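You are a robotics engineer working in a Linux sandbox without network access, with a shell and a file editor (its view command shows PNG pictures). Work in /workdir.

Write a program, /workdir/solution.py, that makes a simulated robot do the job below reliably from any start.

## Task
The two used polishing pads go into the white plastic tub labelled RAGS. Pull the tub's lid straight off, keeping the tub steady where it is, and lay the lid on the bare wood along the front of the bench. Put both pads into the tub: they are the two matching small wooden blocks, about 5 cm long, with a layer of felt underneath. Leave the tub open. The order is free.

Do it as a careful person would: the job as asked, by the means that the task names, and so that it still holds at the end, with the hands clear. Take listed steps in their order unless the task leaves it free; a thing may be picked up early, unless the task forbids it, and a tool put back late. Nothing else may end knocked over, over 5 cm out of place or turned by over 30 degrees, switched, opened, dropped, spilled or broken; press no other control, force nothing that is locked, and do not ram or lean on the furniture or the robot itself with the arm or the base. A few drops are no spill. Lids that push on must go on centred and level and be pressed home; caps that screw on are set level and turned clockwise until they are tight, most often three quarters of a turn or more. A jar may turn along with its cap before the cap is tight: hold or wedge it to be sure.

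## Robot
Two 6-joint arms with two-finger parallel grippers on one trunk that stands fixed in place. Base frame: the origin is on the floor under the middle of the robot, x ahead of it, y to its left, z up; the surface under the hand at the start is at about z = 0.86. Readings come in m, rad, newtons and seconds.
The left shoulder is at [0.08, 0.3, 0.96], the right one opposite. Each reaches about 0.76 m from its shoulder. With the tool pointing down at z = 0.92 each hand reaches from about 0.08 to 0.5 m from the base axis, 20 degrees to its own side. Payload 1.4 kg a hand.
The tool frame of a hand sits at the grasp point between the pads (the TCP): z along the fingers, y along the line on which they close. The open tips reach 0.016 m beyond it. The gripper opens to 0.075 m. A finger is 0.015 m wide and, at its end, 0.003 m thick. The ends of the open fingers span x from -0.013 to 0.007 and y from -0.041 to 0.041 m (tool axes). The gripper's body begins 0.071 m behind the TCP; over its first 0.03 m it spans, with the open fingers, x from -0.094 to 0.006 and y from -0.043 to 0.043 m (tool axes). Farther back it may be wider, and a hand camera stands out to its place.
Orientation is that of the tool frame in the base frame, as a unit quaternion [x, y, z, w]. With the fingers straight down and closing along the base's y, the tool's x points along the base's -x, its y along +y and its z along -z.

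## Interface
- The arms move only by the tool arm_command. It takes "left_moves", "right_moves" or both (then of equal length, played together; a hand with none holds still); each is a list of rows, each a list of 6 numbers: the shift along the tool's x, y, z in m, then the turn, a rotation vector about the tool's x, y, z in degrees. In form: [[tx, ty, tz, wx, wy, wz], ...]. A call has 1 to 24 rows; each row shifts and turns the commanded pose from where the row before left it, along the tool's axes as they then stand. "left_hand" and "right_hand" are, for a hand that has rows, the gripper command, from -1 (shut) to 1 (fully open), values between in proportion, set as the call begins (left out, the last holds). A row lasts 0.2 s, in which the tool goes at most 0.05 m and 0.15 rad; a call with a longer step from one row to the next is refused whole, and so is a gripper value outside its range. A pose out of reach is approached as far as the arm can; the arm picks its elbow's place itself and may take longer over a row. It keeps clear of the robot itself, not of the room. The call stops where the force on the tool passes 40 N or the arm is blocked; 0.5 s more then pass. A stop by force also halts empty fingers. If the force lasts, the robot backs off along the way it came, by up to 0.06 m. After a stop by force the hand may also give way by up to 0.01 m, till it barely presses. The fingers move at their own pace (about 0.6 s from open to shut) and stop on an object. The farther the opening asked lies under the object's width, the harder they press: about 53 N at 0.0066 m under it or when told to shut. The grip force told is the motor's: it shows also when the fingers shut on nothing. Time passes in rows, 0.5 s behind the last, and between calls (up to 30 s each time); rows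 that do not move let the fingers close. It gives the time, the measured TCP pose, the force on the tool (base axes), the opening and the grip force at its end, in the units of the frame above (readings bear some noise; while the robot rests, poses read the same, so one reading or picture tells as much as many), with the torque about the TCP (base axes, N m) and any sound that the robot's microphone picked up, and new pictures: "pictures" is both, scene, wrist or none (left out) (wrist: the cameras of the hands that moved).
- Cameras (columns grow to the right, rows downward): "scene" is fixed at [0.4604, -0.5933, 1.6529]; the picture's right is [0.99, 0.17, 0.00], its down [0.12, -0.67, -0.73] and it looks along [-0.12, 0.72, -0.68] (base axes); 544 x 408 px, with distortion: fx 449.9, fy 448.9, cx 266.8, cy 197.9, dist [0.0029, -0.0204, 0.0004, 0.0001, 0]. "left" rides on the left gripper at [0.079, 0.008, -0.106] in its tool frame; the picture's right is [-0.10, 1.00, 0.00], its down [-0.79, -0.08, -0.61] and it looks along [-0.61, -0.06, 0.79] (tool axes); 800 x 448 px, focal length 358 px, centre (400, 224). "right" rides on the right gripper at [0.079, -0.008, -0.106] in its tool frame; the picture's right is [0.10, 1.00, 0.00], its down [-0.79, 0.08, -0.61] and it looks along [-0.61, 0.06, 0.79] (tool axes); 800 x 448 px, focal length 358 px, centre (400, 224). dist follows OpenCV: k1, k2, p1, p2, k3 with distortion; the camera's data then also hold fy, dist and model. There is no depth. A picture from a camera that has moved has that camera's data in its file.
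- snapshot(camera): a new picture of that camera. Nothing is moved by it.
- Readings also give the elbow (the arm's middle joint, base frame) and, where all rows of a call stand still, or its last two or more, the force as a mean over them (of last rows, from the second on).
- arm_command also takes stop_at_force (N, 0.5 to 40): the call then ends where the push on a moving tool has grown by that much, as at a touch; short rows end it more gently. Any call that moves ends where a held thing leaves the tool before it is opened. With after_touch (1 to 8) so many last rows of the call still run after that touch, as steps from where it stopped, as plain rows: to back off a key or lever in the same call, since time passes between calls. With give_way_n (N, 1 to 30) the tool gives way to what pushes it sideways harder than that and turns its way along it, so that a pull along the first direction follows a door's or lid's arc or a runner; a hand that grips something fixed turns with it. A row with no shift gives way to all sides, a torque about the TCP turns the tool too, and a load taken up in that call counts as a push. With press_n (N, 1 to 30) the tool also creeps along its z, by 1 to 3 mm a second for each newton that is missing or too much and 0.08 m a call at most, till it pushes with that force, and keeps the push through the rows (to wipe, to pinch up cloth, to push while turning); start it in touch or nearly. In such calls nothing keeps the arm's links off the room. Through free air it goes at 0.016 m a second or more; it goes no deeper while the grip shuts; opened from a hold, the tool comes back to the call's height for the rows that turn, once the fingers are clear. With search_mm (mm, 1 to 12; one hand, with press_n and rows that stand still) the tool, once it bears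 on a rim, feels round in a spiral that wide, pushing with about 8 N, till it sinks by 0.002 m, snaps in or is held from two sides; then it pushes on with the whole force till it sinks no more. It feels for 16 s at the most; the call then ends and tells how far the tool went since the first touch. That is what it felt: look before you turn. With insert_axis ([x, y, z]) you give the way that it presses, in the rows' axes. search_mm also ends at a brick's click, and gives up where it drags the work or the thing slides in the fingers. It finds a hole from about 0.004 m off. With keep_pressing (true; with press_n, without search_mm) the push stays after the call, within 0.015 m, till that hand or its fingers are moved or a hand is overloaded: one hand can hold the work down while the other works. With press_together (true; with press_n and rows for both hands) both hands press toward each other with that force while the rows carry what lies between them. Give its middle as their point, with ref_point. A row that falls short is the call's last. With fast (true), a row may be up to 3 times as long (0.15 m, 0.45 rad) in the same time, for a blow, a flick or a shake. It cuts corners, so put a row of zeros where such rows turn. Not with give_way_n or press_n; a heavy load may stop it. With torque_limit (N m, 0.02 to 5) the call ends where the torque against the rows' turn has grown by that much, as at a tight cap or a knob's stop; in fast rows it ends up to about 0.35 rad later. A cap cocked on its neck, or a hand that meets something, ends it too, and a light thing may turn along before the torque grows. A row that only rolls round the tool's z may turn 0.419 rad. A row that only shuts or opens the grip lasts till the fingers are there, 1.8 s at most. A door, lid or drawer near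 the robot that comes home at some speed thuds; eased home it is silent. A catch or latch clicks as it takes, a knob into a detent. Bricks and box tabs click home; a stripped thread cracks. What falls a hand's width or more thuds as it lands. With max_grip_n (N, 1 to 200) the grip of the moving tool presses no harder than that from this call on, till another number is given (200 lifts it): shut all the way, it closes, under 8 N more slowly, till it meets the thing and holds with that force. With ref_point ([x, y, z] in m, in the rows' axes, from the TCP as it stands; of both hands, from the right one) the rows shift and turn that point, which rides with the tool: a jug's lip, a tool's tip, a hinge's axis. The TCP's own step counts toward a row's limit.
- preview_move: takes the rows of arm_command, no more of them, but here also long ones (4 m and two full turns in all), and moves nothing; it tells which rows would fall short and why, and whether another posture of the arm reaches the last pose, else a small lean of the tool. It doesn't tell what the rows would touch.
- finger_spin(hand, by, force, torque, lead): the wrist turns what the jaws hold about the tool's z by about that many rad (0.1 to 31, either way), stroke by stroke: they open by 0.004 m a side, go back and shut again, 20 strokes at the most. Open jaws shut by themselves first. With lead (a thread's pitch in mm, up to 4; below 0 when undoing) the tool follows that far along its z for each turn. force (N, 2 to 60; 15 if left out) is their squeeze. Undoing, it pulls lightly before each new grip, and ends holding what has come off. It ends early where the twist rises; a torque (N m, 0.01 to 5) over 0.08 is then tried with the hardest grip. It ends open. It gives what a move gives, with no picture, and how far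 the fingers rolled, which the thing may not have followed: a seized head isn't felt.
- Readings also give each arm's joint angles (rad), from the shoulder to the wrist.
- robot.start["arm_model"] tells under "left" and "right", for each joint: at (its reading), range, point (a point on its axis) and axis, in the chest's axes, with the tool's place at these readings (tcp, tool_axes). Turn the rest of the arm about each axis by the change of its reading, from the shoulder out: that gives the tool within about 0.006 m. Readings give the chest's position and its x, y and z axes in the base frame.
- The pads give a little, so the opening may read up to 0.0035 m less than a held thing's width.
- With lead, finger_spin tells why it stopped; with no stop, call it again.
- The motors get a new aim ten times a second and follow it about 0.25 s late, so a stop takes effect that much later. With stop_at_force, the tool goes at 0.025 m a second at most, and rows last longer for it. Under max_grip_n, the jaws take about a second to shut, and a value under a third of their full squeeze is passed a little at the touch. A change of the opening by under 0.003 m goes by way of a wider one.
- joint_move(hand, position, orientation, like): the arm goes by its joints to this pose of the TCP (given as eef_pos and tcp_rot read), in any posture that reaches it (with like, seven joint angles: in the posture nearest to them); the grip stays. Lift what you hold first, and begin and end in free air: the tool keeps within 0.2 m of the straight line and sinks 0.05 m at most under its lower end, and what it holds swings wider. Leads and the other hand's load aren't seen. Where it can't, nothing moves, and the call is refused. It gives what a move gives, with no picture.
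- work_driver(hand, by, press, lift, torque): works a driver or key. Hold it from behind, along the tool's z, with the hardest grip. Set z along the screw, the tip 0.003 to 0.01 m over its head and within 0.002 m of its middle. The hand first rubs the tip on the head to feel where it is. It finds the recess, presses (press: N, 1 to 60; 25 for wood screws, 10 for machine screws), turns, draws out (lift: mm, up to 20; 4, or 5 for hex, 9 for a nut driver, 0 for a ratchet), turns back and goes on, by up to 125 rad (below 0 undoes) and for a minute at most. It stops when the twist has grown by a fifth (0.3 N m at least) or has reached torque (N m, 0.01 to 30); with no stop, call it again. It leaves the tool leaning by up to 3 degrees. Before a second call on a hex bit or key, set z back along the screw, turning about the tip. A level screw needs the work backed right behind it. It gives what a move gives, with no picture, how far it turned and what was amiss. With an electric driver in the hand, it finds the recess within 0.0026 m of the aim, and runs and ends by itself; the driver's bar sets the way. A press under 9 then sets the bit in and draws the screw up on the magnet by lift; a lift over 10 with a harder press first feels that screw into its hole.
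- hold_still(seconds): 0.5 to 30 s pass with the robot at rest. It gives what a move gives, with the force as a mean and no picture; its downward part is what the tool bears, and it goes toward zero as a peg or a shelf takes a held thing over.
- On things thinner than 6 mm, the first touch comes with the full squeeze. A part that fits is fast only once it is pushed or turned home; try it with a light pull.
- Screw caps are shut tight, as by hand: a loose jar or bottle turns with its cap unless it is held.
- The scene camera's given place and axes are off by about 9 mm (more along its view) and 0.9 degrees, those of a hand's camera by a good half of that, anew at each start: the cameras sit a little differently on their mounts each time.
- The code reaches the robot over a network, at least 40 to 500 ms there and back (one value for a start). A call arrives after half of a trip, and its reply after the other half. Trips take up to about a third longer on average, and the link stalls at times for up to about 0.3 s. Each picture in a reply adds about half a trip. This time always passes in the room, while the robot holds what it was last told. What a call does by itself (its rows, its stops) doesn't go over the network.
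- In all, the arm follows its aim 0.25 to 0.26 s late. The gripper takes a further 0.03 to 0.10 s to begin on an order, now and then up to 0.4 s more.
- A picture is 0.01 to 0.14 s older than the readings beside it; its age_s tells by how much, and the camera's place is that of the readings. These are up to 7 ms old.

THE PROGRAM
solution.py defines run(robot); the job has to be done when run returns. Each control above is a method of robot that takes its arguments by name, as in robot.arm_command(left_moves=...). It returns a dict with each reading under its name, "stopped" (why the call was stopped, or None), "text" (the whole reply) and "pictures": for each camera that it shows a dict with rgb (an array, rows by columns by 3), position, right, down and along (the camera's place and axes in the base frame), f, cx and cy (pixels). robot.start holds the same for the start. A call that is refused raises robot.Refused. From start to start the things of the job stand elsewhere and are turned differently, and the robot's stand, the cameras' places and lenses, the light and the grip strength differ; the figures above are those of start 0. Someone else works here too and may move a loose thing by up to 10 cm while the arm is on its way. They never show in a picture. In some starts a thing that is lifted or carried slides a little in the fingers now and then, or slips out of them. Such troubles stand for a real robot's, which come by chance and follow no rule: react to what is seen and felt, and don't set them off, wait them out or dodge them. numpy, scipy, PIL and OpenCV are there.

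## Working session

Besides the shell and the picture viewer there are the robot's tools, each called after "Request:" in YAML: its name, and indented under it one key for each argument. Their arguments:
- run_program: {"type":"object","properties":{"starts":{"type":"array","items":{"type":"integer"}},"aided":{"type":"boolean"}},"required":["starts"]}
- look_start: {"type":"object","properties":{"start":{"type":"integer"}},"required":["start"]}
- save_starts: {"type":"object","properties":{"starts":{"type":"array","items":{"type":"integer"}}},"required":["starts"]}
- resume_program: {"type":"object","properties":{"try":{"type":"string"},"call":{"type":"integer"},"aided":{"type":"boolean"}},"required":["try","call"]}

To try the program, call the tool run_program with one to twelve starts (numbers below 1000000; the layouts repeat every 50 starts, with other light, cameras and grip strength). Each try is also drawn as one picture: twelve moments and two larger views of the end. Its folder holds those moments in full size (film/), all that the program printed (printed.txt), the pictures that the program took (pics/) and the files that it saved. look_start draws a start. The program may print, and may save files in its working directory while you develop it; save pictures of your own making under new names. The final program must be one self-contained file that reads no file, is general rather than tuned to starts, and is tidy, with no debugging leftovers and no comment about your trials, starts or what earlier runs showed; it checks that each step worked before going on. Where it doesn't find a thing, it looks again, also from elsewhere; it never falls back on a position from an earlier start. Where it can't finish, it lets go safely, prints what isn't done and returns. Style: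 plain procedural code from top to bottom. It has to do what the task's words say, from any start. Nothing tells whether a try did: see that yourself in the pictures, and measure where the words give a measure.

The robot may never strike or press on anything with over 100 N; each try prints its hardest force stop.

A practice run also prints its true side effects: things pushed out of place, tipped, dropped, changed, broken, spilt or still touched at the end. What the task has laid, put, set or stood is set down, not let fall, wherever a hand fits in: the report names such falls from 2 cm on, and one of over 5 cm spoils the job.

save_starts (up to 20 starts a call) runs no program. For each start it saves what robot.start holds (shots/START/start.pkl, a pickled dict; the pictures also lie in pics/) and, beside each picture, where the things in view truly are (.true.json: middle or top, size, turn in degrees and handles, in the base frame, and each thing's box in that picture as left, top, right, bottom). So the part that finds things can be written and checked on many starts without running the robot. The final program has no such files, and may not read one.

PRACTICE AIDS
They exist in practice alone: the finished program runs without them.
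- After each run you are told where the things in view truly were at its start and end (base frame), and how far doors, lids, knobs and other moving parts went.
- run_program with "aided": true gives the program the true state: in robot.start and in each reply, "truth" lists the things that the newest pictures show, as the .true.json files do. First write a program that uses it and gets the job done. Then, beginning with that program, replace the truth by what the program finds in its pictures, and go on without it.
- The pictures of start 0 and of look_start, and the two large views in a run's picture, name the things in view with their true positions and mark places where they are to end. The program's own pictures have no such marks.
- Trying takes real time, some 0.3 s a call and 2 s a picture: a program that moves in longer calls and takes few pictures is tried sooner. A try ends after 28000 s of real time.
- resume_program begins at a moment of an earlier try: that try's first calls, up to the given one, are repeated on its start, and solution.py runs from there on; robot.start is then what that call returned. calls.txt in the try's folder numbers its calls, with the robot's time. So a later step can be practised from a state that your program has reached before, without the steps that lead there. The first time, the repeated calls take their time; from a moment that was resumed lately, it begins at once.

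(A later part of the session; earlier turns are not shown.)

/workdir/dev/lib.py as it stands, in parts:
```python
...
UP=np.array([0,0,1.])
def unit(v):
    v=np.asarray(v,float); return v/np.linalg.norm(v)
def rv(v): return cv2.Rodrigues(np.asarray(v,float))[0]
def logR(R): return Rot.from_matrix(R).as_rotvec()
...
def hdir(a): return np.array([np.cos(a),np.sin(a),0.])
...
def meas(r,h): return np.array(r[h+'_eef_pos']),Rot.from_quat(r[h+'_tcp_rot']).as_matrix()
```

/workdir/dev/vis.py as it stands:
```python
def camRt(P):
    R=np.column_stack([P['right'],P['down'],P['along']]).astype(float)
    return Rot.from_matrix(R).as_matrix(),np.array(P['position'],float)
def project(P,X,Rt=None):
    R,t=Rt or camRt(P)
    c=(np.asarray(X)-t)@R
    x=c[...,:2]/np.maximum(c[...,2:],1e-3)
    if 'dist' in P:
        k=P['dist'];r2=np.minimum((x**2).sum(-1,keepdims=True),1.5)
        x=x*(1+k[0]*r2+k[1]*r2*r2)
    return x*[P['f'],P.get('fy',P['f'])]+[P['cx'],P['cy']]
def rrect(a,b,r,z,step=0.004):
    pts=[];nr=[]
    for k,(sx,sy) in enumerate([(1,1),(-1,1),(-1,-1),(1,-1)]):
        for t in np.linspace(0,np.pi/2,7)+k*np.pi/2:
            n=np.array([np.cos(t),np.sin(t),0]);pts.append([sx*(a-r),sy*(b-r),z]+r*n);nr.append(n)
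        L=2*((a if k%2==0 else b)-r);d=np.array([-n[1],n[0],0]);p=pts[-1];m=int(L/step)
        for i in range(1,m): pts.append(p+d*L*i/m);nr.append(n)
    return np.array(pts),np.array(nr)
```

View /workdir/m.png

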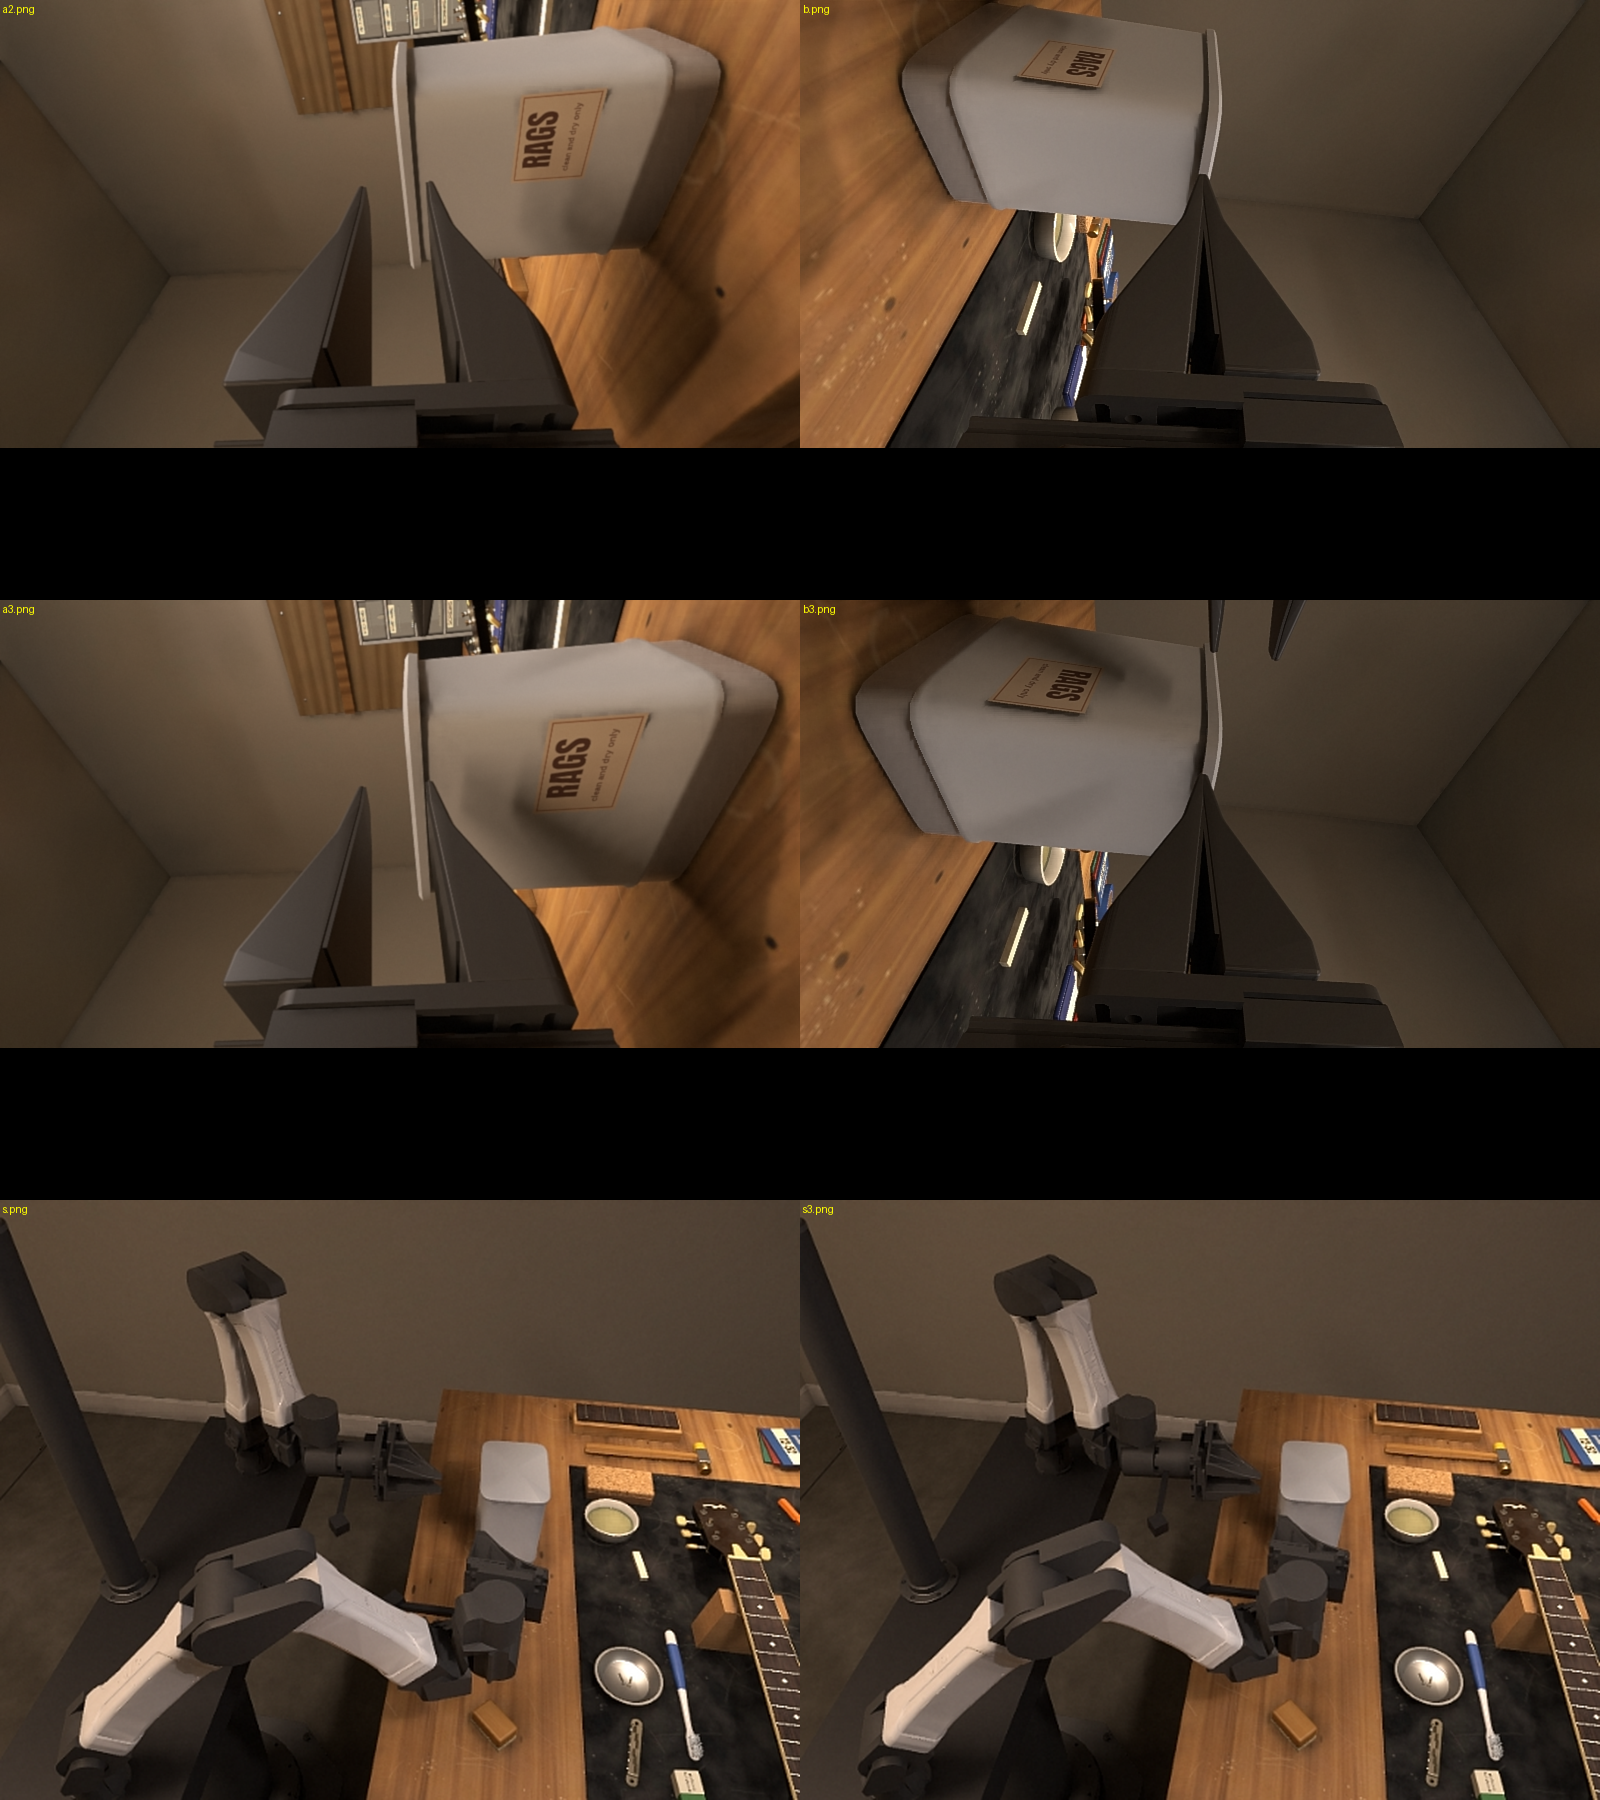

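```bash
cd /workdir/dev; cat > t4.py <<'E'
exec(open('lib.py').read());exec(open('vis.py').read())
from PIL import Image
W=Image.new('RGB',(1600,1000))
for s in range(10):
    d=pickle.load(open(f'../shots/{s}/start.pkl','rb'))
    for k,h in enumerate(['left','right']):
        P=d['pictures'][h];p,R=meas(d,h);Rc,t=camRt(P)
        print(s,h,R.T@(t-p),np.degrees(logR(R.T@Rc)).round(1),P['f'],P['cx'],P['cy'],'dist' in P,P['rgb'].shape,d[h+'_gripper_width'],p)
        im=P['rgb'].copy()
        for sy in (1,-1):
            for x in (0.007,-0.013):
                u=project(P,p+R@[x,sy*0.0375,0.016]); cv2.circle(im,tuple(int(v) for v in u),1,(0,255,0),-1)
        W.paste(Image.fromarray(im).crop((250,130,550,280)).resize((400,200)),(400*(k+2*(s%2)),200*(s//2)))
W.save('../m.png')
E
python3 t4.py
```

```text
0 left [ 0.0794  0.0082 -0.1063] [-28.5 -31.3  91.8] 357.9 400.0 224.0 False (448, 800, 3) 0.0749 [0.3968 0.2992 0.8867]
0 right [ 0.0789 -0.0079 -0.1064] [-30.6 -27.6  81.1] 357.9 400.0 224.0 False (448, 800, 3) 0.0749 [ 0.3947 -0.2996  0.8858]
1 left [ 0.0797  0.008  -0.1059] [-28.4 -31.3  91.7] 357.9 400.0 224.0 False (448, 800, 3) 0.075 [0.3992 0.2996 0.8861]
1 right [ 0.0789 -0.0073 -0.1061] [-30.6 -27.8  81. ] 357.9 400.0 224.0 False (448, 800, 3) 0.075 [ 0.398  -0.3022  0.8853]
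2 left [ 0.0802  0.0076 -0.106 ] [-28.3 -31.4  91.7] 357.9 400.0 224.0 False (448, 800, 3) 0.0749 [0.3987 0.303  0.8871]
2 right [ 0.0799 -0.0068 -0.106 ] [-30.5 -27.7  81.1] 357.9 400.0 224.0 False (448, 800, 3) 0.0749 [ 0.3953 -0.2999  0.8857]
3 left [ 0.0796  0.0072 -0.1055] [-28.4 -31.4  91.7] 357.9 400.0 224.0 False (448, 800, 3) 0.075 [0.3976 0.3027 0.8867]
3 right [ 0.0801 -0.0077 -0.1064] [-30.5 -27.7  81.1] 357.9 400.0 224.0 False (448, 800, 3) 0.075 [ 0.3973 -0.3001  0.8854]
4 left [ 0.0794  0.0081 -0.106 ] [-28.4 -31.4  91.8] 357.9 400.0 224.0 False (448, 800, 3) 0.0749 [0.3986 0.3034 0.8866]
4 right [ 0.079  -0.0078 -0.1063] [-30.5 -27.7  81.1] 357.9 400.0 224.0 False (448, 800, 3) 0.0749 [ 0.3982 -0.3021  0.8853]
5 left [ 0.0792  0.0079 -0.106 ] [-28.4 -31.3  91.8] 357.9 400.0 224.0 False (448, 800, 3) 0.075 [0.3978 0.3014 0.886 ]
5 right [ 0.0787 -0.0079 -0.1062] [-30.4 -27.9  81.1] 357.9 400.0 224.0 False (448, 800, 3) 0.075 [ 0.3989 -0.3033  0.885 ]
6 left [ 0.0787  0.0079 -0.1059] [-28.4 -31.3  91.9] 357.9 400.0 224.0 False (448, 800, 3) 0.075 [0.3974 0.2982 0.886 ]
6 right [ 0.0792 -0.0085 -0.1066] [-30.6 -27.8  81.1] 357.9 400.0 224.0 False (448, 800, 3) 0.075 [ 0.397  -0.3028  0.8847]
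7 left [ 0.0794  0.0083 -0.1059] [-28.3 -31.4  91.8] 357.9 400.0 224.0 False (448, 800, 3) 0.0751 [0.3949 0.2998 0.8903]
7 right [ 0.079  -0.0072 -0.1062] [-30.6 -27.6  81.1] 357.9 400.0 224.0 False (448, 800, 3) 0.0751 [ 0.3979 -0.303   0.8848]
8 left [ 0.0796  0.0072 -0.106 ] [-28.4 -31.4  91.8] 357.9 400.0 224.0 False (448, 800, 3) 0.075 [0.3977 0.3028 0.8855]
8 right [ 0.0805 -0.0082 -0.106 ] [-30.6 -27.7  81.1] 357.9 400.0 224.0 False (448, 800, 3) 0.075 [ 0.3969 -0.3026  0.8849]
9 left [ 0.0797  0.0082 -0.1063] [-28.4 -31.4  91.8] 357.9 400.0 224.0 False (448, 800, 3) 0.075 [0.3976 0.297  0.8863]
9 right [ 0.0788 -0.0075 -0.1064] [-30.5 -27.7  81.2] 357.9 400.0 224.0 False (448, 800, 3) 0.075 [ 0.3978 -0.2987  0.8853]
```

View /workdir/m.png

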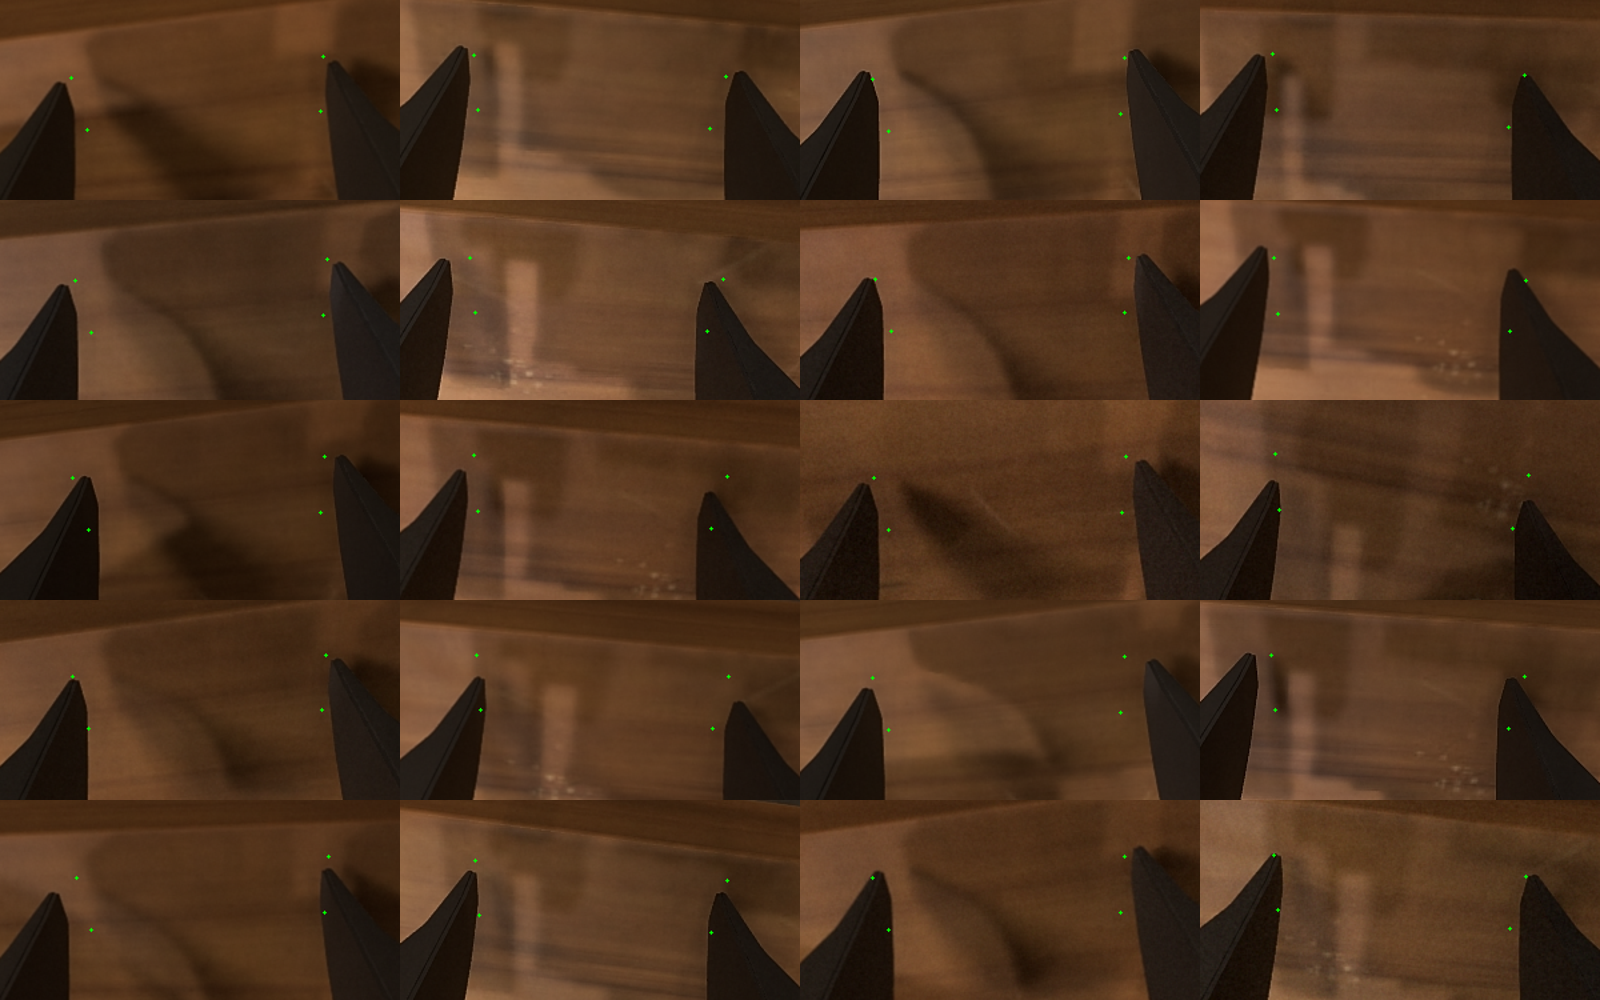

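```bash
cd /workdir/dev; cat > fit.py <<'E'
SH=dict(lr=0.02,lz=0.150,lt=0.157,ba=0.0625,bb=0.0445,br=0.016,ra=0.064,rb=0.047,rr=0.018,rz=0.021,fa=0.061,fb=0.043,fr=0.016)
def loop(a,b,r,z,m=(14,9),k=5):
    pts=[];nr=[]
    for i,(sx,sy) in enumerate([(1,1),(-1,1),(-1,-1),(1,-1)]):
        t=(np.arange(k)+0.5)/k*np.pi/2+i*np.pi/2
        n=np.c_[np.cos(t),np.sin(t),0*t];c=np.array([sx*(a-r),sy*(b-r),z])
        pts.append(c+r*n);nr.append(n)
        n=hdir((i+1)*np.pi/2);d=np.array([-n[1],n[0],0]);L=2*((a,b)[i%2]-r);M=m[i%2]
        pts.append(c+r*n+d*L*((np.arange(M)+0.5)/M)[:,None]);nr.append(np.tile(n,(M,1)))
    return np.vstack(pts),np.vstack(nr)
def tub_edges(eye,S=SH):
    X=[];T=[]
    for i,(a,b,r,z) in enumerate([(0.068,0.05,S['lr'],S['lt']),(0.068,0.05,S['lr'],S['lz']),(S['ra'],S['rb'],S['rr'],S['rz']),(S['fa'],S['fb'],S['fr'],0)]):
        p,n=loop(a,b,r,z)
        vis=((eye-p)*n).sum(1)>0.01
        if i==0 and eye[2]>z+0.012: vis[:]=True
        X.append(np.c_[p,vis]);T.append(np.cross(UP,n))
    p,n=loop(S['ba'],S['bb'],S['br'],0,k=30)
    e=np.arctan2(*(p-eye)[:,1::-1].T)-np.arctan2(-eye[1],-eye[0]);e=(e+np.pi)%(2*np.pi)-np.pi
    for j in (e.argmax(),e.argmin()):
        z=np.linspace(0.03,0.142,20)
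        X.append(np.c_[p[j]+z[:,None]*UP,np.ones(20)]);T.append(np.tile(UP,(20,1)))
    X=np.vstack(X)
    return X[:,:3],np.vstack(T),X[:,3]>0
def finger_mask(P,p,R,w,grow=16):
    m=np.zeros(P['rgb'].shape[:2],np.uint8)
    for s in (1,-1):
        V=[[x,s*(w/2+y),z] for x,y,z in [(0.006,0,0.016),(0.006,0.003,0.016),(-0.008,0,0.016),(-0.09,0,-0.06),(0.006,0,-0.065),(0.006,0.028,-0.065),(-0.09,0.028,-0.06)]]
        cv2.fillConvexPoly(m,cv2.convexHull(project(P,p+np.array(V)@R.T).astype(np.int32)),1)
    m[385:,90:730]=1
    return cv2.dilate(m,np.ones((2*grow+1,)*2,np.uint8))>0
def grads(rgb,s=0.9):
    L=np.log(cv2.GaussianBlur(rgb.astype(np.float32),(0,0),s)+25)
    return cv2.Sobel(L,cv2.CV_32F,1,0)/8,cv2.Sobel(L,cv2.CV_32F,0,1)/8
def sample(im,u):
    u=np.asarray(u,np.float32)
    return cv2.remap(im,u.reshape(u.shape[0],-1,2),None,cv2.INTER_LINEAR).reshape(u.shape[:-1]+im.shape[2:])
def normals(P,X,T,Rt):
    u=project(P,X,Rt);d=project(P,X+T*1e-3,Rt)-u;d/=np.linalg.norm(d,axis=1,keepdims=True)+1e-9
    return u,np.c_[-d[:,1],d[:,0]]
def profile(G,u,n,rad):
    s=np.arange(-rad,rad+0.1,0.5);U=u[:,None]+s[None,:,None]*n[:,None]
    gx,gy=sample(G[0],U),sample(G[1],U)
    a=np.linalg.norm(gx*n[:,None,0,None]+gy*n[:,None,1,None],axis=2)
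    b=np.linalg.norm(gx*n[:,None,1,None]-gy*n[:,None,0,None],axis=2)
    return s,np.maximum(a-b,0)
def match(G,u,n,rad):
    s,a=profile(G,u,n,rad+1)
    peak=(a>=np.roll(a,1,1))&(a>=np.roll(a,-1,1));peak[:,[0,-1]]=False
    q=np.where(peak,a/(a+0.04),0)*np.exp(-0.5*(s/(0.6*rad))**2)
    j=np.clip(q.argmax(1),1,len(s)-2);i=np.arange(len(u))
    l,c,r=a[i,j-1],a[i,j],a[i,j+1]
    return s[j]+0.25*np.clip((r-l)/np.maximum(2*c-l-r,1e-6),-1,1),q[i,j]
def free(mask,u):
    H,W=mask.shape;v=np.clip(u,0,[W-1,H-1]).astype(int)
    return (u>2).all(1)&(u<[W-3,H-3]).all(1)&~mask[v[:,1],v[:,0]]
def moved(Rt,x):
    return rv(x[:3])@Rt[0],Rt[1]+x[3:6]
def refine(P,G,mask,Rt0,x,rads=(8,6,4,3,2,2),S=SH,prior=(0.07,0.015)):
    x=x.copy();Wp=np.diag([1/prior[0]]*3+[1/prior[1]]*3)
    for rad in rads:
        Rt=moved(Rt0,x);X,T,vis=tub_edges(Rt[1],S);u,n=normals(P,X,T,Rt);ok=vis&free(mask,u)
        X,u,n=X[ok],u[ok],n[ok]
        if len(X)<20: return x,0,0
        d,q=match(G,u,n,rad)
        J=np.array([((project(P,X,moved(Rt0,x+1e-5*e))-u)*n).sum(1)/1e-5 for e in np.eye(6)]).T
        dx=np.zeros(6)
        for _ in range(4):
            w=q/(1+((d-J@dx)/(0.35*rad))**2)
            dx=np.linalg.solve(J.T@(J*w[:,None])+Wp@Wp*4,J.T@(w*d)-Wp@Wp@x*4)
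        x+=dx
    return x,(q*np.exp(-0.5*(d-J@dx)**2)).mean(),len(X)
def coarse(P,G,mask,Rt0,reach=48,top=8):
    maps=[]
    for k in range(8):
        c,s=np.cos(k*np.pi/8),np.sin(k*np.pi/8)
        a=np.maximum(np.linalg.norm(G[0]*c+G[1]*s,axis=2)-np.linalg.norm(G[0]*s-G[1]*c,axis=2),0)
        a=cv2.GaussianBlur(cv2.dilate(a/(a+0.04),np.ones((3,3))),(0,0),1.5);a[mask]=0.2
        maps.append(cv2.copyMakeBorder(a,100,100,100,100,cv2.BORDER_CONSTANT,value=0.2))
    maps=np.array(maps)
    X,T,vis=tub_edges(Rt0[1]);X,T=X[vis],T[vis]
    view=X.mean(0)-Rt0[1];dist=np.linalg.norm(view);view/=dist;e1=unit(np.cross(view,UP));e2=np.cross(view,e1)
    g=np.arange(-reach,reach+1,3)/P['f'];cand=[]
    A,B=[v.ravel() for v in np.meshgrid(g,g)]
    for roll in np.radians([-6,-3,0,3,6]):
        for dd in (-0.015,0,0.015):
            x=np.r_[view*roll,view*dd];u,n=normals(P,X,T,moved(Rt0,x))
            k=np.round(np.arctan2(n[:,1],n[:,0])/(np.pi/8)).astype(int)%8
            d1=project(P,X,moved(Rt0,x+np.r_[e1*0.01,0,0,0]))-u;d2=project(P,X,moved(Rt0,x+np.r_[e2*0.01,0,0,0]))-u
            U=u+100+(A[:,None,None]*d1+B[:,None,None]*d2)*100
            U=np.clip(U,0,[maps.shape[2]-1,maps.shape[1]-1]).astype(int)
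            sc=maps[k,U[...,1],U[...,0]].mean(1)
            for j in np.argsort(-sc)[:3]: cand.append((sc[j],x+np.r_[e1*A[j]+e2*B[j],0,0,0]))
    cand.sort(key=lambda c:-c[0])
    return [c[1] for c in cand[:top]]
def fit_tub(P,tub,yaw,mask,S=SH):
    Rz=rv([0,0,yaw]);R,t=camRt(P);Rt0=(Rz.T@R,Rz.T@(t-tub));G=grads(P['rgb'])
    res=[refine(P,G,mask,Rt0,x,S=S) for x in coarse(P,G,mask,Rt0)]
    x,sc,n=max(res,key=lambda r:r[1])
    return Rt0,x,sc,n,G
def draw(P,Rt,mask,S=SH,k=1):
    im=P['rgb'].copy();im[mask]=(im[mask]*0.7+[0,0,40]).astype(np.uint8);im=cv2.resize(im,None,fx=k,fy=k,interpolation=cv2.INTER_CUBIC)
    X,T,vis=tub_edges(Rt[1],S)
    for u in project(P,X[vis],Rt): cv2.circle(im,tuple(int(round((v+0.5)*k-0.5)) for v in u),1,(0,255,0),-1)
    return im
E
cat > t5.py <<'E'
for f in ('lib','vis','fit'): exec(open(f+'.py').read())
from PIL import Image
from scipy.optimize import least_squares
L=[('003','left',n) for n in ['b0','b1','b2','b3','b4','b5','b6']]+[('008','left',n) for n in ['a2','a3']]+[('008','right',n) for n in ['b','b3']]+[('006','right',n) for n in ['a','b']]
D=[]
for r,h,n in L:
    d=pickle.load(open(f'../runs/{r}_start0/{n}.pkl','rb'));P=d['pic']
    T=[t for t in d['truth'] if t['name']=='white tub'][0]
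    mask=finger_mask(P,*meas(d['last'],h),d['last'][h+'_gripper_width'])
    t0=time.time()
    Rt0,x,sc,N,G=fit_tub(P,np.array([*T['centre'][:2],0.86]),np.radians(T['yaw']),mask)
    print(r,n,np.degrees(x[:3]).round(1),(x[3:]*1000).round(1),round(sc,2),N,round(time.time()-t0,2))
    D.append([P,G,mask,Rt0,x])
keys=[k for k in SH if k!='lt'];S=dict(SH)
for rad in (6,5,4,3,3,2,2):
    obs=[]
    for P,G,mask,Rt0,x in D:
        Rt=moved(Rt0,x);X,T,vis=tub_edges(Rt[1],S);u,n=normals(P,X,T,Rt);ok=vis&free(mask,u)
        d,q=match(G,u[ok],n[ok],rad);obs.append((ok,u[ok]+d[:,None]*n[ok],n[ok],np.sqrt(q),Rt[1]))
    def res(v):
        S=dict(SH,**dict(zip(keys,v)));o=[]
        for i,(P,G,mask,Rt0,_) in enumerate(D):
            ok,u,n,q,eye=obs[i];x=v[len(keys)+6*i:][:6]
            o.append(((project(P,tub_edges(eye,S)[0][ok],moved(Rt0,x))-u)*n).sum(1)*q);o.append(x/([0.07]*3+[0.015]*3))
        return np.concatenate(o)
    v=least_squares(res,np.r_[[S[k] for k in keys],np.concatenate([d[4] for d in D])],loss='cauchy',f_scale=0.25*rad,x_scale=0.01,max_nfev=5).x
    S.update(zip(keys,v))
    for i,d in enumerate(D): d[4]=v[len(keys)+6*i:][:6]
    print({k:round(float(v),4) for k,v in S.items()})
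ims=[]
for (P,G,mask,Rt0,x),l in zip(D,L):
    x,sc,N=refine(P,G,mask,Rt0,x,rads=(2,2),S=S)
    print(l,np.degrees(x[:3]).round(1),(x[3:]*1000).round(1),round(sc,2),N)
    ims.append(draw(P,moved(Rt0,x),mask,S))
Image.fromarray(np.vstack([np.hstack([ims[i],ims[j]]) for i,j in [(0,3),(8,10),(11,12)]])).save('../m.png')
E
python3 t5.py
```

```text
003 b0 [-0.1  0.2  0.2] [3.4 2.8 7.3] 0.38 170 0.38
003 b1 [ 0.6 -0.4 -0.1] [ -1.5 -14.2   7.2] 0.45 185 0.3
003 b2 [ 0.6 -0.4 -0.2] [  0.7 -12.7   7.4] 0.44 182 0.3
003 b3 [ 1.4 -0.1 -0.1] [ 3.  -5.2 -2.4] 0.36 144 0.3
003 b4 [0.3 0.1 0.3] [-0.  -3.6 -0. ] 0.45 75 0.31
003 b5 [ 0.4 -0.1 -0.2] [ 1.7 -8.   5.3] 0.41 111 0.32
003 b6 [ 1.4 -0.2 -0.8] [-1.6 -1.1 -2.4] 0.42 130 0.32
008 a2 [ 1.5 -0.3  1.9] [-1.3  2.3  0.8] 0.46 141 0.35
008 a3 [1.5 0.2 1.2] [-6.1 16.3  0.8] 0.49 122 0.32
008 b [ 1.9  0.9 -0.9] [-2.5 -7.5  4.4] 0.47 141 0.31
008 b3 [ 2.1  0.9 -0.5] [-0.3 -6.6  4. ] 0.46 135 0.3
006 a [2.9 3.7 0. ] [-13.5   3.8   8.2] 0.59 81 0.31
006 b [ 0.5 -1.2  3.2] [  0.4 -22.7   4.6] 0.39 65 0.31
{'lr': 0.0218, 'lz': 0.1499, 'lt': 0.157, 'ba': 0.0622, 'bb': 0.0452, 'br': 0.0117, 'ra': 0.0646, 'rb': 0.0499, 'rr': 0.0176, 'rz': 0.0225, 'fa': 0.062, 'fb': 0.0446, 'fr': 0.016}
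{'lr': 0.0224, 'lz': 0.1498, 'lt': 0.157, 'ba': 0.0628, 'bb': 0.0461, 'br': 0.0136, 'ra': 0.065, 'rb': 0.0508, 'rr': 0.018, 'rz': 0.0231, 'fa': 0.0624, 'fb': 0.0452, 'fr': 0.0167}
{'lr': 0.0223, 'lz': 0.1498, 'lt': 0.157, 'ba': 0.0632, 'bb': 0.0463, 'br': 0.0147, 'ra': 0.0654, 'rb': 0.0511, 'rr': 0.0186, 'rz': 0.0234, 'fa': 0.0627, 'fb': 0.0456, 'fr': 0.0173}
{'lr': 0.0221, 'lz': 0.1498, 'lt': 0.157, 'ba': 0.0636, 'bb': 0.0466, 'br': 0.0157, 'ra': 0.0658, 'rb': 0.0513, 'rr': 0.0187, 'rz': 0.0236, 'fa': 0.0629, 'fb': 0.0459, 'fr': 0.0175}
{'lr': 0.0221, 'lz': 0.1498, 'lt': 0.157, 'ba': 0.0639, 'bb': 0.0468, 'br': 0.0166, 'ra': 0.066, 'rb': 0.0515, 'rr': 0.0186, 'rz': 0.0238, 'fa': 0.063, 'fb': 0.046, 'fr': 0.0177}
{'lr': 0.0217, 'lz': 0.1497, 'lt': 0.157, 'ba': 0.0644, 'bb': 0.0473, 'br': 0.0182, 'ra': 0.0662, 'rb': 0.0517, 'rr': 0.0184, 'rz': 0.0238, 'fa': 0.0632, 'fb': 0.0462, 'fr': 0.018}
{'lr': 0.0216, 'lz': 0.1498, 'lt': 0.157, 'ba': 0.0645, 'bb': 0.0474, 'br': 0.0187, 'ra': 0.0663, 'rb': 0.0518, 'rr': 0.0181, 'rz': 0.0238, 'fa': 0.0633, 'fb': 0.0463, 'fr': 0.0183}
('003', 'left', 'b0') [-0.4  0.7  1.1] [ 6.5 -1.9 10.3] 0.42 169
('003', 'left', 'b1') [ 0.8 -0.2  0.2] [ -1.8 -16.    7.4] 0.5 184
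('003', 'left', 'b2') [ 0.7 -0.1  0.1] [  0.2 -15.2   7.8] 0.48 181
('003', 'left', 'b3') [ 0.6 -0.2  0.8] [ 4.5 -5.7 -0.7] 0.45 143
('003', 'left', 'b4') [ 0.1 -0.   0.1] [ 1.  -4.5  0.3] 0.45 73
('003', 'left', 'b5') [0.3 0.2 0.5] [  2.4 -10.5   6. ] 0.48 111
('003', 'left', 'b6') [ 1.1 -0.1  1.3] [ 5.9 -4.1 -1.5] 0.48 130
('008', 'left', 'a2') [ 1.3 -0.1  1.3] [-0.8 -1.5  0.6] 0.59 140
('008', 'left', 'a3') [1.5 0.9 1. ] [-3.8 14.  -0.4] 0.4 117
('008', 'right', 'b') [1.9 0.6 0.1] [ 0.5 -6.3  4.8] 0.61 140
('008', 'right', 'b3') [ 2.2  0.8 -0.2] [ 1.5 -8.8  3.3] 0.57 134
('006', 'right', 'a') [2.4 2.2 0. ] [-6.3 -2.9 10.1] 0.64 82
('006', 'right', 'b') [-0.8 -0.4  2.5] [  2.2 -28.3   2.8] 0.35 65
```

View /workdir/m.png

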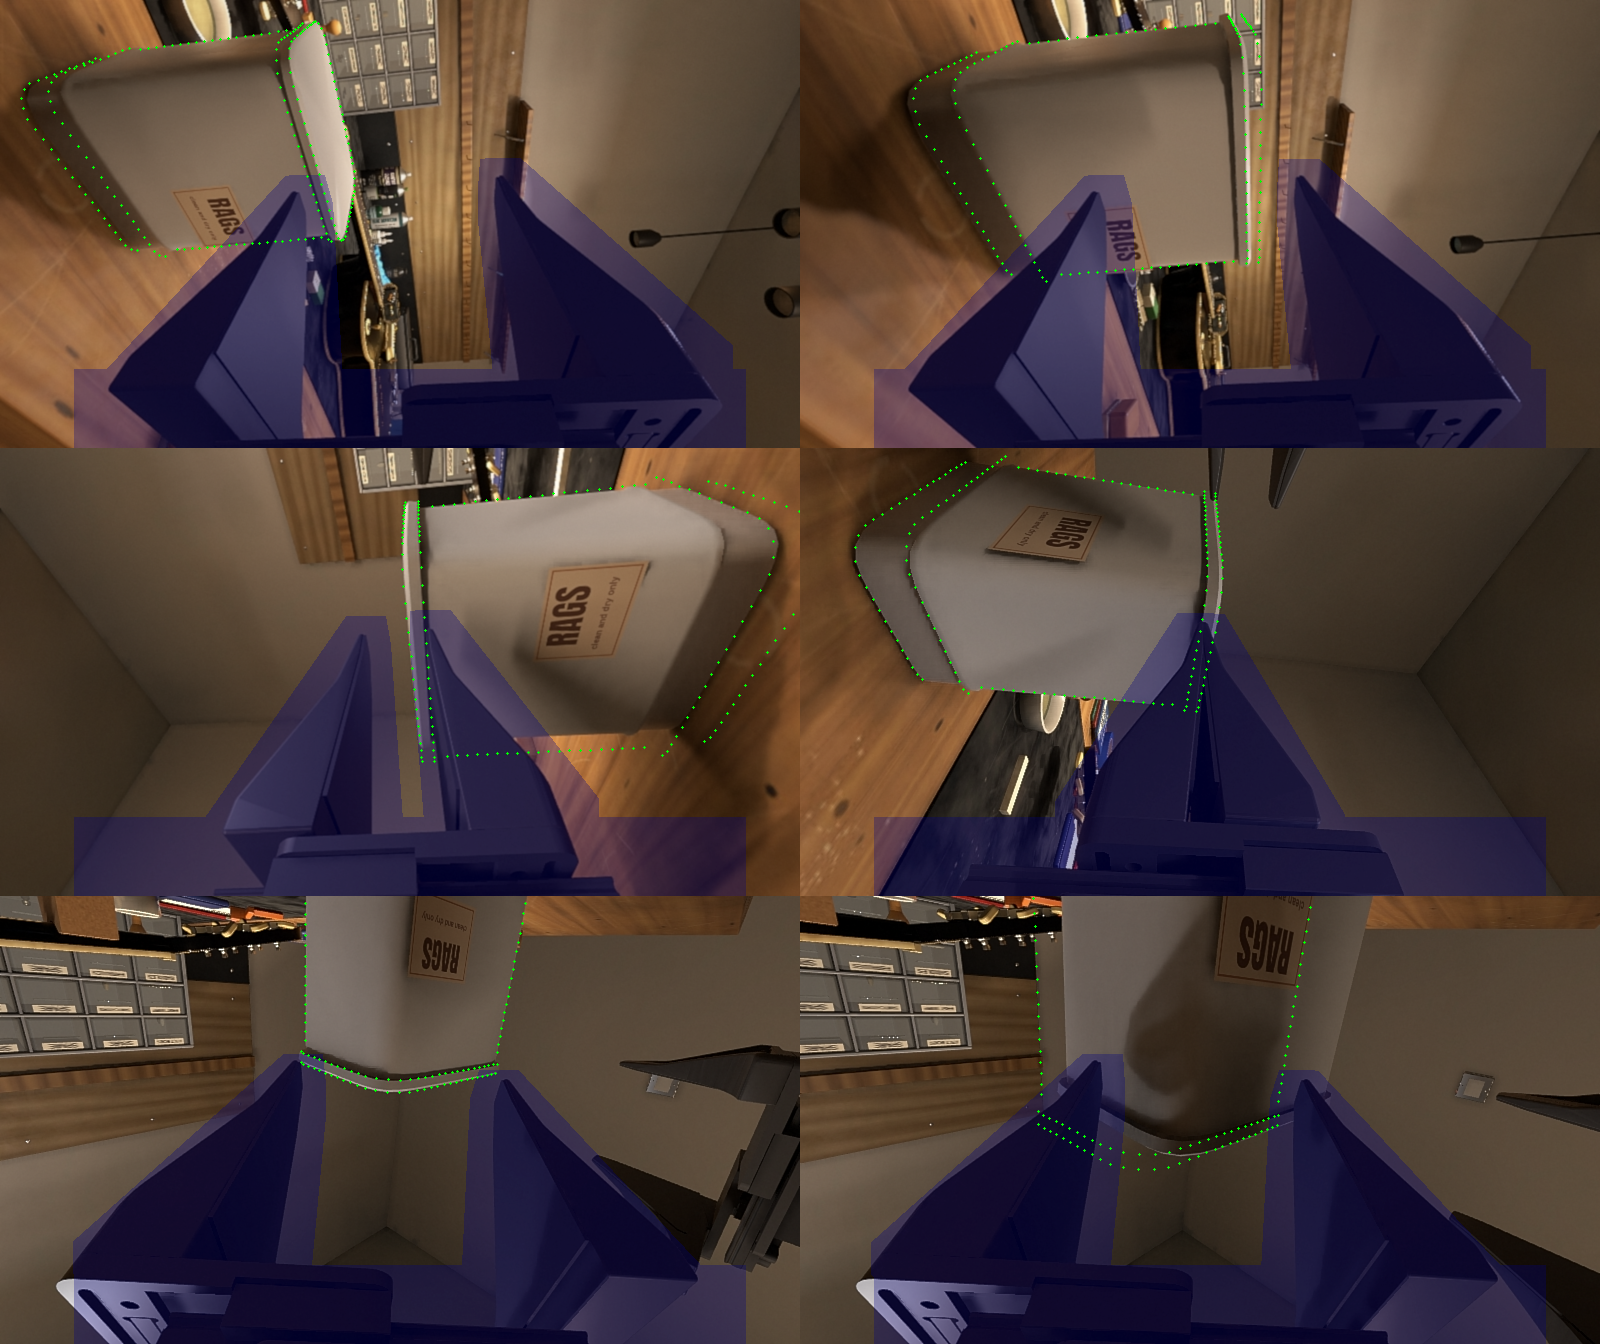

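```bash
cd /workdir/dev; sed -i '1s/.*/SH=dict(lr=0.021,lz=0.150,lt=0.157,ba=0.064,bb=0.047,br=0.018,ra=0.066,rb=0.050,rr=0.019,rz=0.0235,fa=0.063,fb=0.046,fr=0.018)/' fit.py; sed -i 's/reach=48,top=8/reach=48,top=16/; s/for dd in (-0.015,0,0.015)/for dd in (-0.02,-0.01,0,0.01,0.02)/' fit.py; sed -i 's/for rad in (6,5,4,3,3,2,2)/for rad in (4,4,3,3,3,2,2,2,2,2,2,2)/' t5.py; python3 t5.py | cut -c1-200
```

```text
003 b0 [0.3 0.9 0.6] [  4.2 -10.4   8.9] 0.39 173 0.58
003 b1 [ 0.6 -0.1  0.4] [ 1.5 -3.5  0.2] 0.47 149 0.48
003 b2 [0.  0.1 0.4] [ 4.2 -3.6  1.9] 0.44 144 0.51
003 b3 [ 2.6 -0.2  0.7] [ 4.9 -4.8 -7.7] 0.46 142 0.47
003 b4 [ 0.3 -0.1  0. ] [ 2.6 -0.8 -0.2] 0.47 72 0.43
003 b5 [ 0.3 -0.2 -0.8] [-4.  -9.5  8.2] 0.42 115 0.47
003 b6 [ 1.2 -0.1  0.5] [ 2.9 -2.2 -1.5] 0.51 130 0.48
008 a2 [ 1.3 -0.3  1.2] [-2.  -1.5  1. ] 0.52 140 0.51
008 a3 [ 1.2 -0.3  0.9] [-0.8 -2.6  1.3] 0.52 136 0.5
008 b [ 1.8  0.5 -0.4] [-1.  -7.8  5.3] 0.61 141 0.49
008 b3 [ 2.1  0.9 -0.3] [ 1.5 -8.8  3.4] 0.54 134 0.5
006 a [ 2.2  1.6 -0.4] [-8.6 -3.8 12.7] 0.8 80 0.48
006 b [ 2.3  2.  -1.7] [-10.9  -8.8  11.2] 0.61 52 0.53
{'lr': 0.0219, 'lz': 0.15, 'lt': 0.157, 'ba': 0.0633, 'bb': 0.0462, 'br': 0.014, 'ra': 0.0652, 'rb': 0.0484, 'rr': 0.0182, 'rz': 0.0234, 'fa': 0.0626, 'fb': 0.0458, 'fr': 0.0181}
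{'lr': 0.0224, 'lz': 0.15, 'lt': 0.157, 'ba': 0.0632, 'bb': 0.0464, 'br': 0.0141, 'ra': 0.0649, 'rb': 0.0469, 'rr': 0.0178, 'rz': 0.023, 'fa': 0.0625, 'fb': 0.0459, 'fr': 0.0182}
{'lr': 0.0226, 'lz': 0.15, 'lt': 0.157, 'ba': 0.063, 'bb': 0.0457, 'br': 0.0126, 'ra': 0.0648, 'rb': 0.0462, 'rr': 0.0178, 'rz': 0.0231, 'fa': 0.0623, 'fb': 0.0455, 'fr': 0.0179}
{'lr': 0.0227, 'lz': 0.15, 'lt': 0.157, 'ba': 0.0627, 'bb': 0.045, 'br': 0.0107, 'ra': 0.0646, 'rb': 0.0457, 'rr': 0.0177, 'rz': 0.0231, 'fa': 0.0621, 'fb': 0.0451, 'fr': 0.0179}
{'lr': 0.0229, 'lz': 0.1499, 'lt': 0.157, 'ba': 0.0626, 'bb': 0.0446, 'br': 0.0099, 'ra': 0.0645, 'rb': 0.0456, 'rr': 0.0176, 'rz': 0.0232, 'fa': 0.0621, 'fb': 0.0449, 'fr': 0.018}
{'lr': 0.023, 'lz': 0.1499, 'lt': 0.157, 'ba': 0.0624, 'bb': 0.0442, 'br': 0.0088, 'ra': 0.0645, 'rb': 0.0454, 'rr': 0.0176, 'rz': 0.0232, 'fa': 0.0619, 'fb': 0.0446, 'fr': 0.0179}
{'lr': 0.023, 'lz': 0.1499, 'lt': 0.157, 'ba': 0.0623, 'bb': 0.0441, 'br': 0.0084, 'ra': 0.0644, 'rb': 0.0453, 'rr': 0.0175, 'rz': 0.0233, 'fa': 0.0618, 'fb': 0.0445, 'fr': 0.0179}
{'lr': 0.0229, 'lz': 0.1499, 'lt': 0.157, 'ba': 0.0623, 'bb': 0.0441, 'br': 0.0084, 'ra': 0.0644, 'rb': 0.0453, 'rr': 0.0175, 'rz': 0.0233, 'fa': 0.0618, 'fb': 0.0445, 'fr': 0.0179}
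{'lr': 0.0229, 'lz': 0.1499, 'lt': 0.157, 'ba': 0.0623, 'bb': 0.0441, 'br': 0.0083, 'ra': 0.0644, 'rb': 0.0453, 'rr': 0.0175, 'rz': 0.0233, 'fa': 0.0618, 'fb': 0.0445, 'fr': 0.0179}
{'lr': 0.023, 'lz': 0.1499, 'lt': 0.157, 'ba': 0.0623, 'bb': 0.044, 'br': 0.0082, 'ra': 0.0644, 'rb': 0.0453, 'rr': 0.0174, 'rz': 0.0233, 'fa': 0.0618, 'fb': 0.0445, 'fr': 0.0179}
{'lr': 0.0228, 'lz': 0.1499, 'lt': 0.157, 'ba': 0.0623, 'bb': 0.0441, 'br': 0.0084, 'ra': 0.0644, 'rb': 0.0453, 'rr': 0.0175, 'rz': 0.0233, 'fa': 0.0618, 'fb': 0.0446, 'fr': 0.0178}
{'lr': 0.023, 'lz': 0.1499, 'lt': 0.157, 'ba': 0.0623, 'bb': 0.0441, 'br': 0.0083, 'ra': 0.0644, 'rb': 0.0453, 'rr': 0.0174, 'rz': 0.0233, 'fa': 0.0618, 'fb': 0.0445, 'fr': 0.0178}
('003', 'left', 'b0') [0.7 0.5 0.6] [ 4.6 -5.9  5.5] 0.49 171
('003', 'left', 'b1') [0.3 0.  0.3] [3.1 2.4 0.8] 0.48 149
('003', 'left', 'b2') [0.1 0.1 0.2] [4.9 1.3 1.2] 0.48 144
('003', 'left', 'b3') [3.4 0.  0.5] [  5.7  -4.  -10. ] 0.4 142
('003', 'left', 'b4') [-0.1  0.   0.1] [5.2 2.1 0.8] 0.57 73
('003', 'left', 'b5') [0.6 0.  0. ] [ 0.5 -6.9  7.3] 0.48 114
('003', 'left', 'b6') [0.9 0.  0.5] [4.  1.5 0.4] 0.59 130
('008', 'left', 'a2') [ 1.8 -0.   1.1] [-2.5 -1.8 -0.9] 0.65 140
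('008', 'left', 'a3') [1.6 0.  1. ] [-0.7 -2.2 -0.3] 0.67 132
('008', 'right', 'b') [ 2.   0.7 -0.4] [-1.4 -7.2  4.7] 0.65 142
('008', 'right', 'b3') [ 2.2  1.  -0.2] [ 0.8 -7.6  3. ] 0.65 134
('006', 'right', 'a') [ 2.2  1.8 -0.6] [-7.9 -5.3 11.7] 0.82 82
('006', 'right', 'b') [ 2.2  1.8 -1.5] [-10.   -8.   12.2] 0.67 52
```

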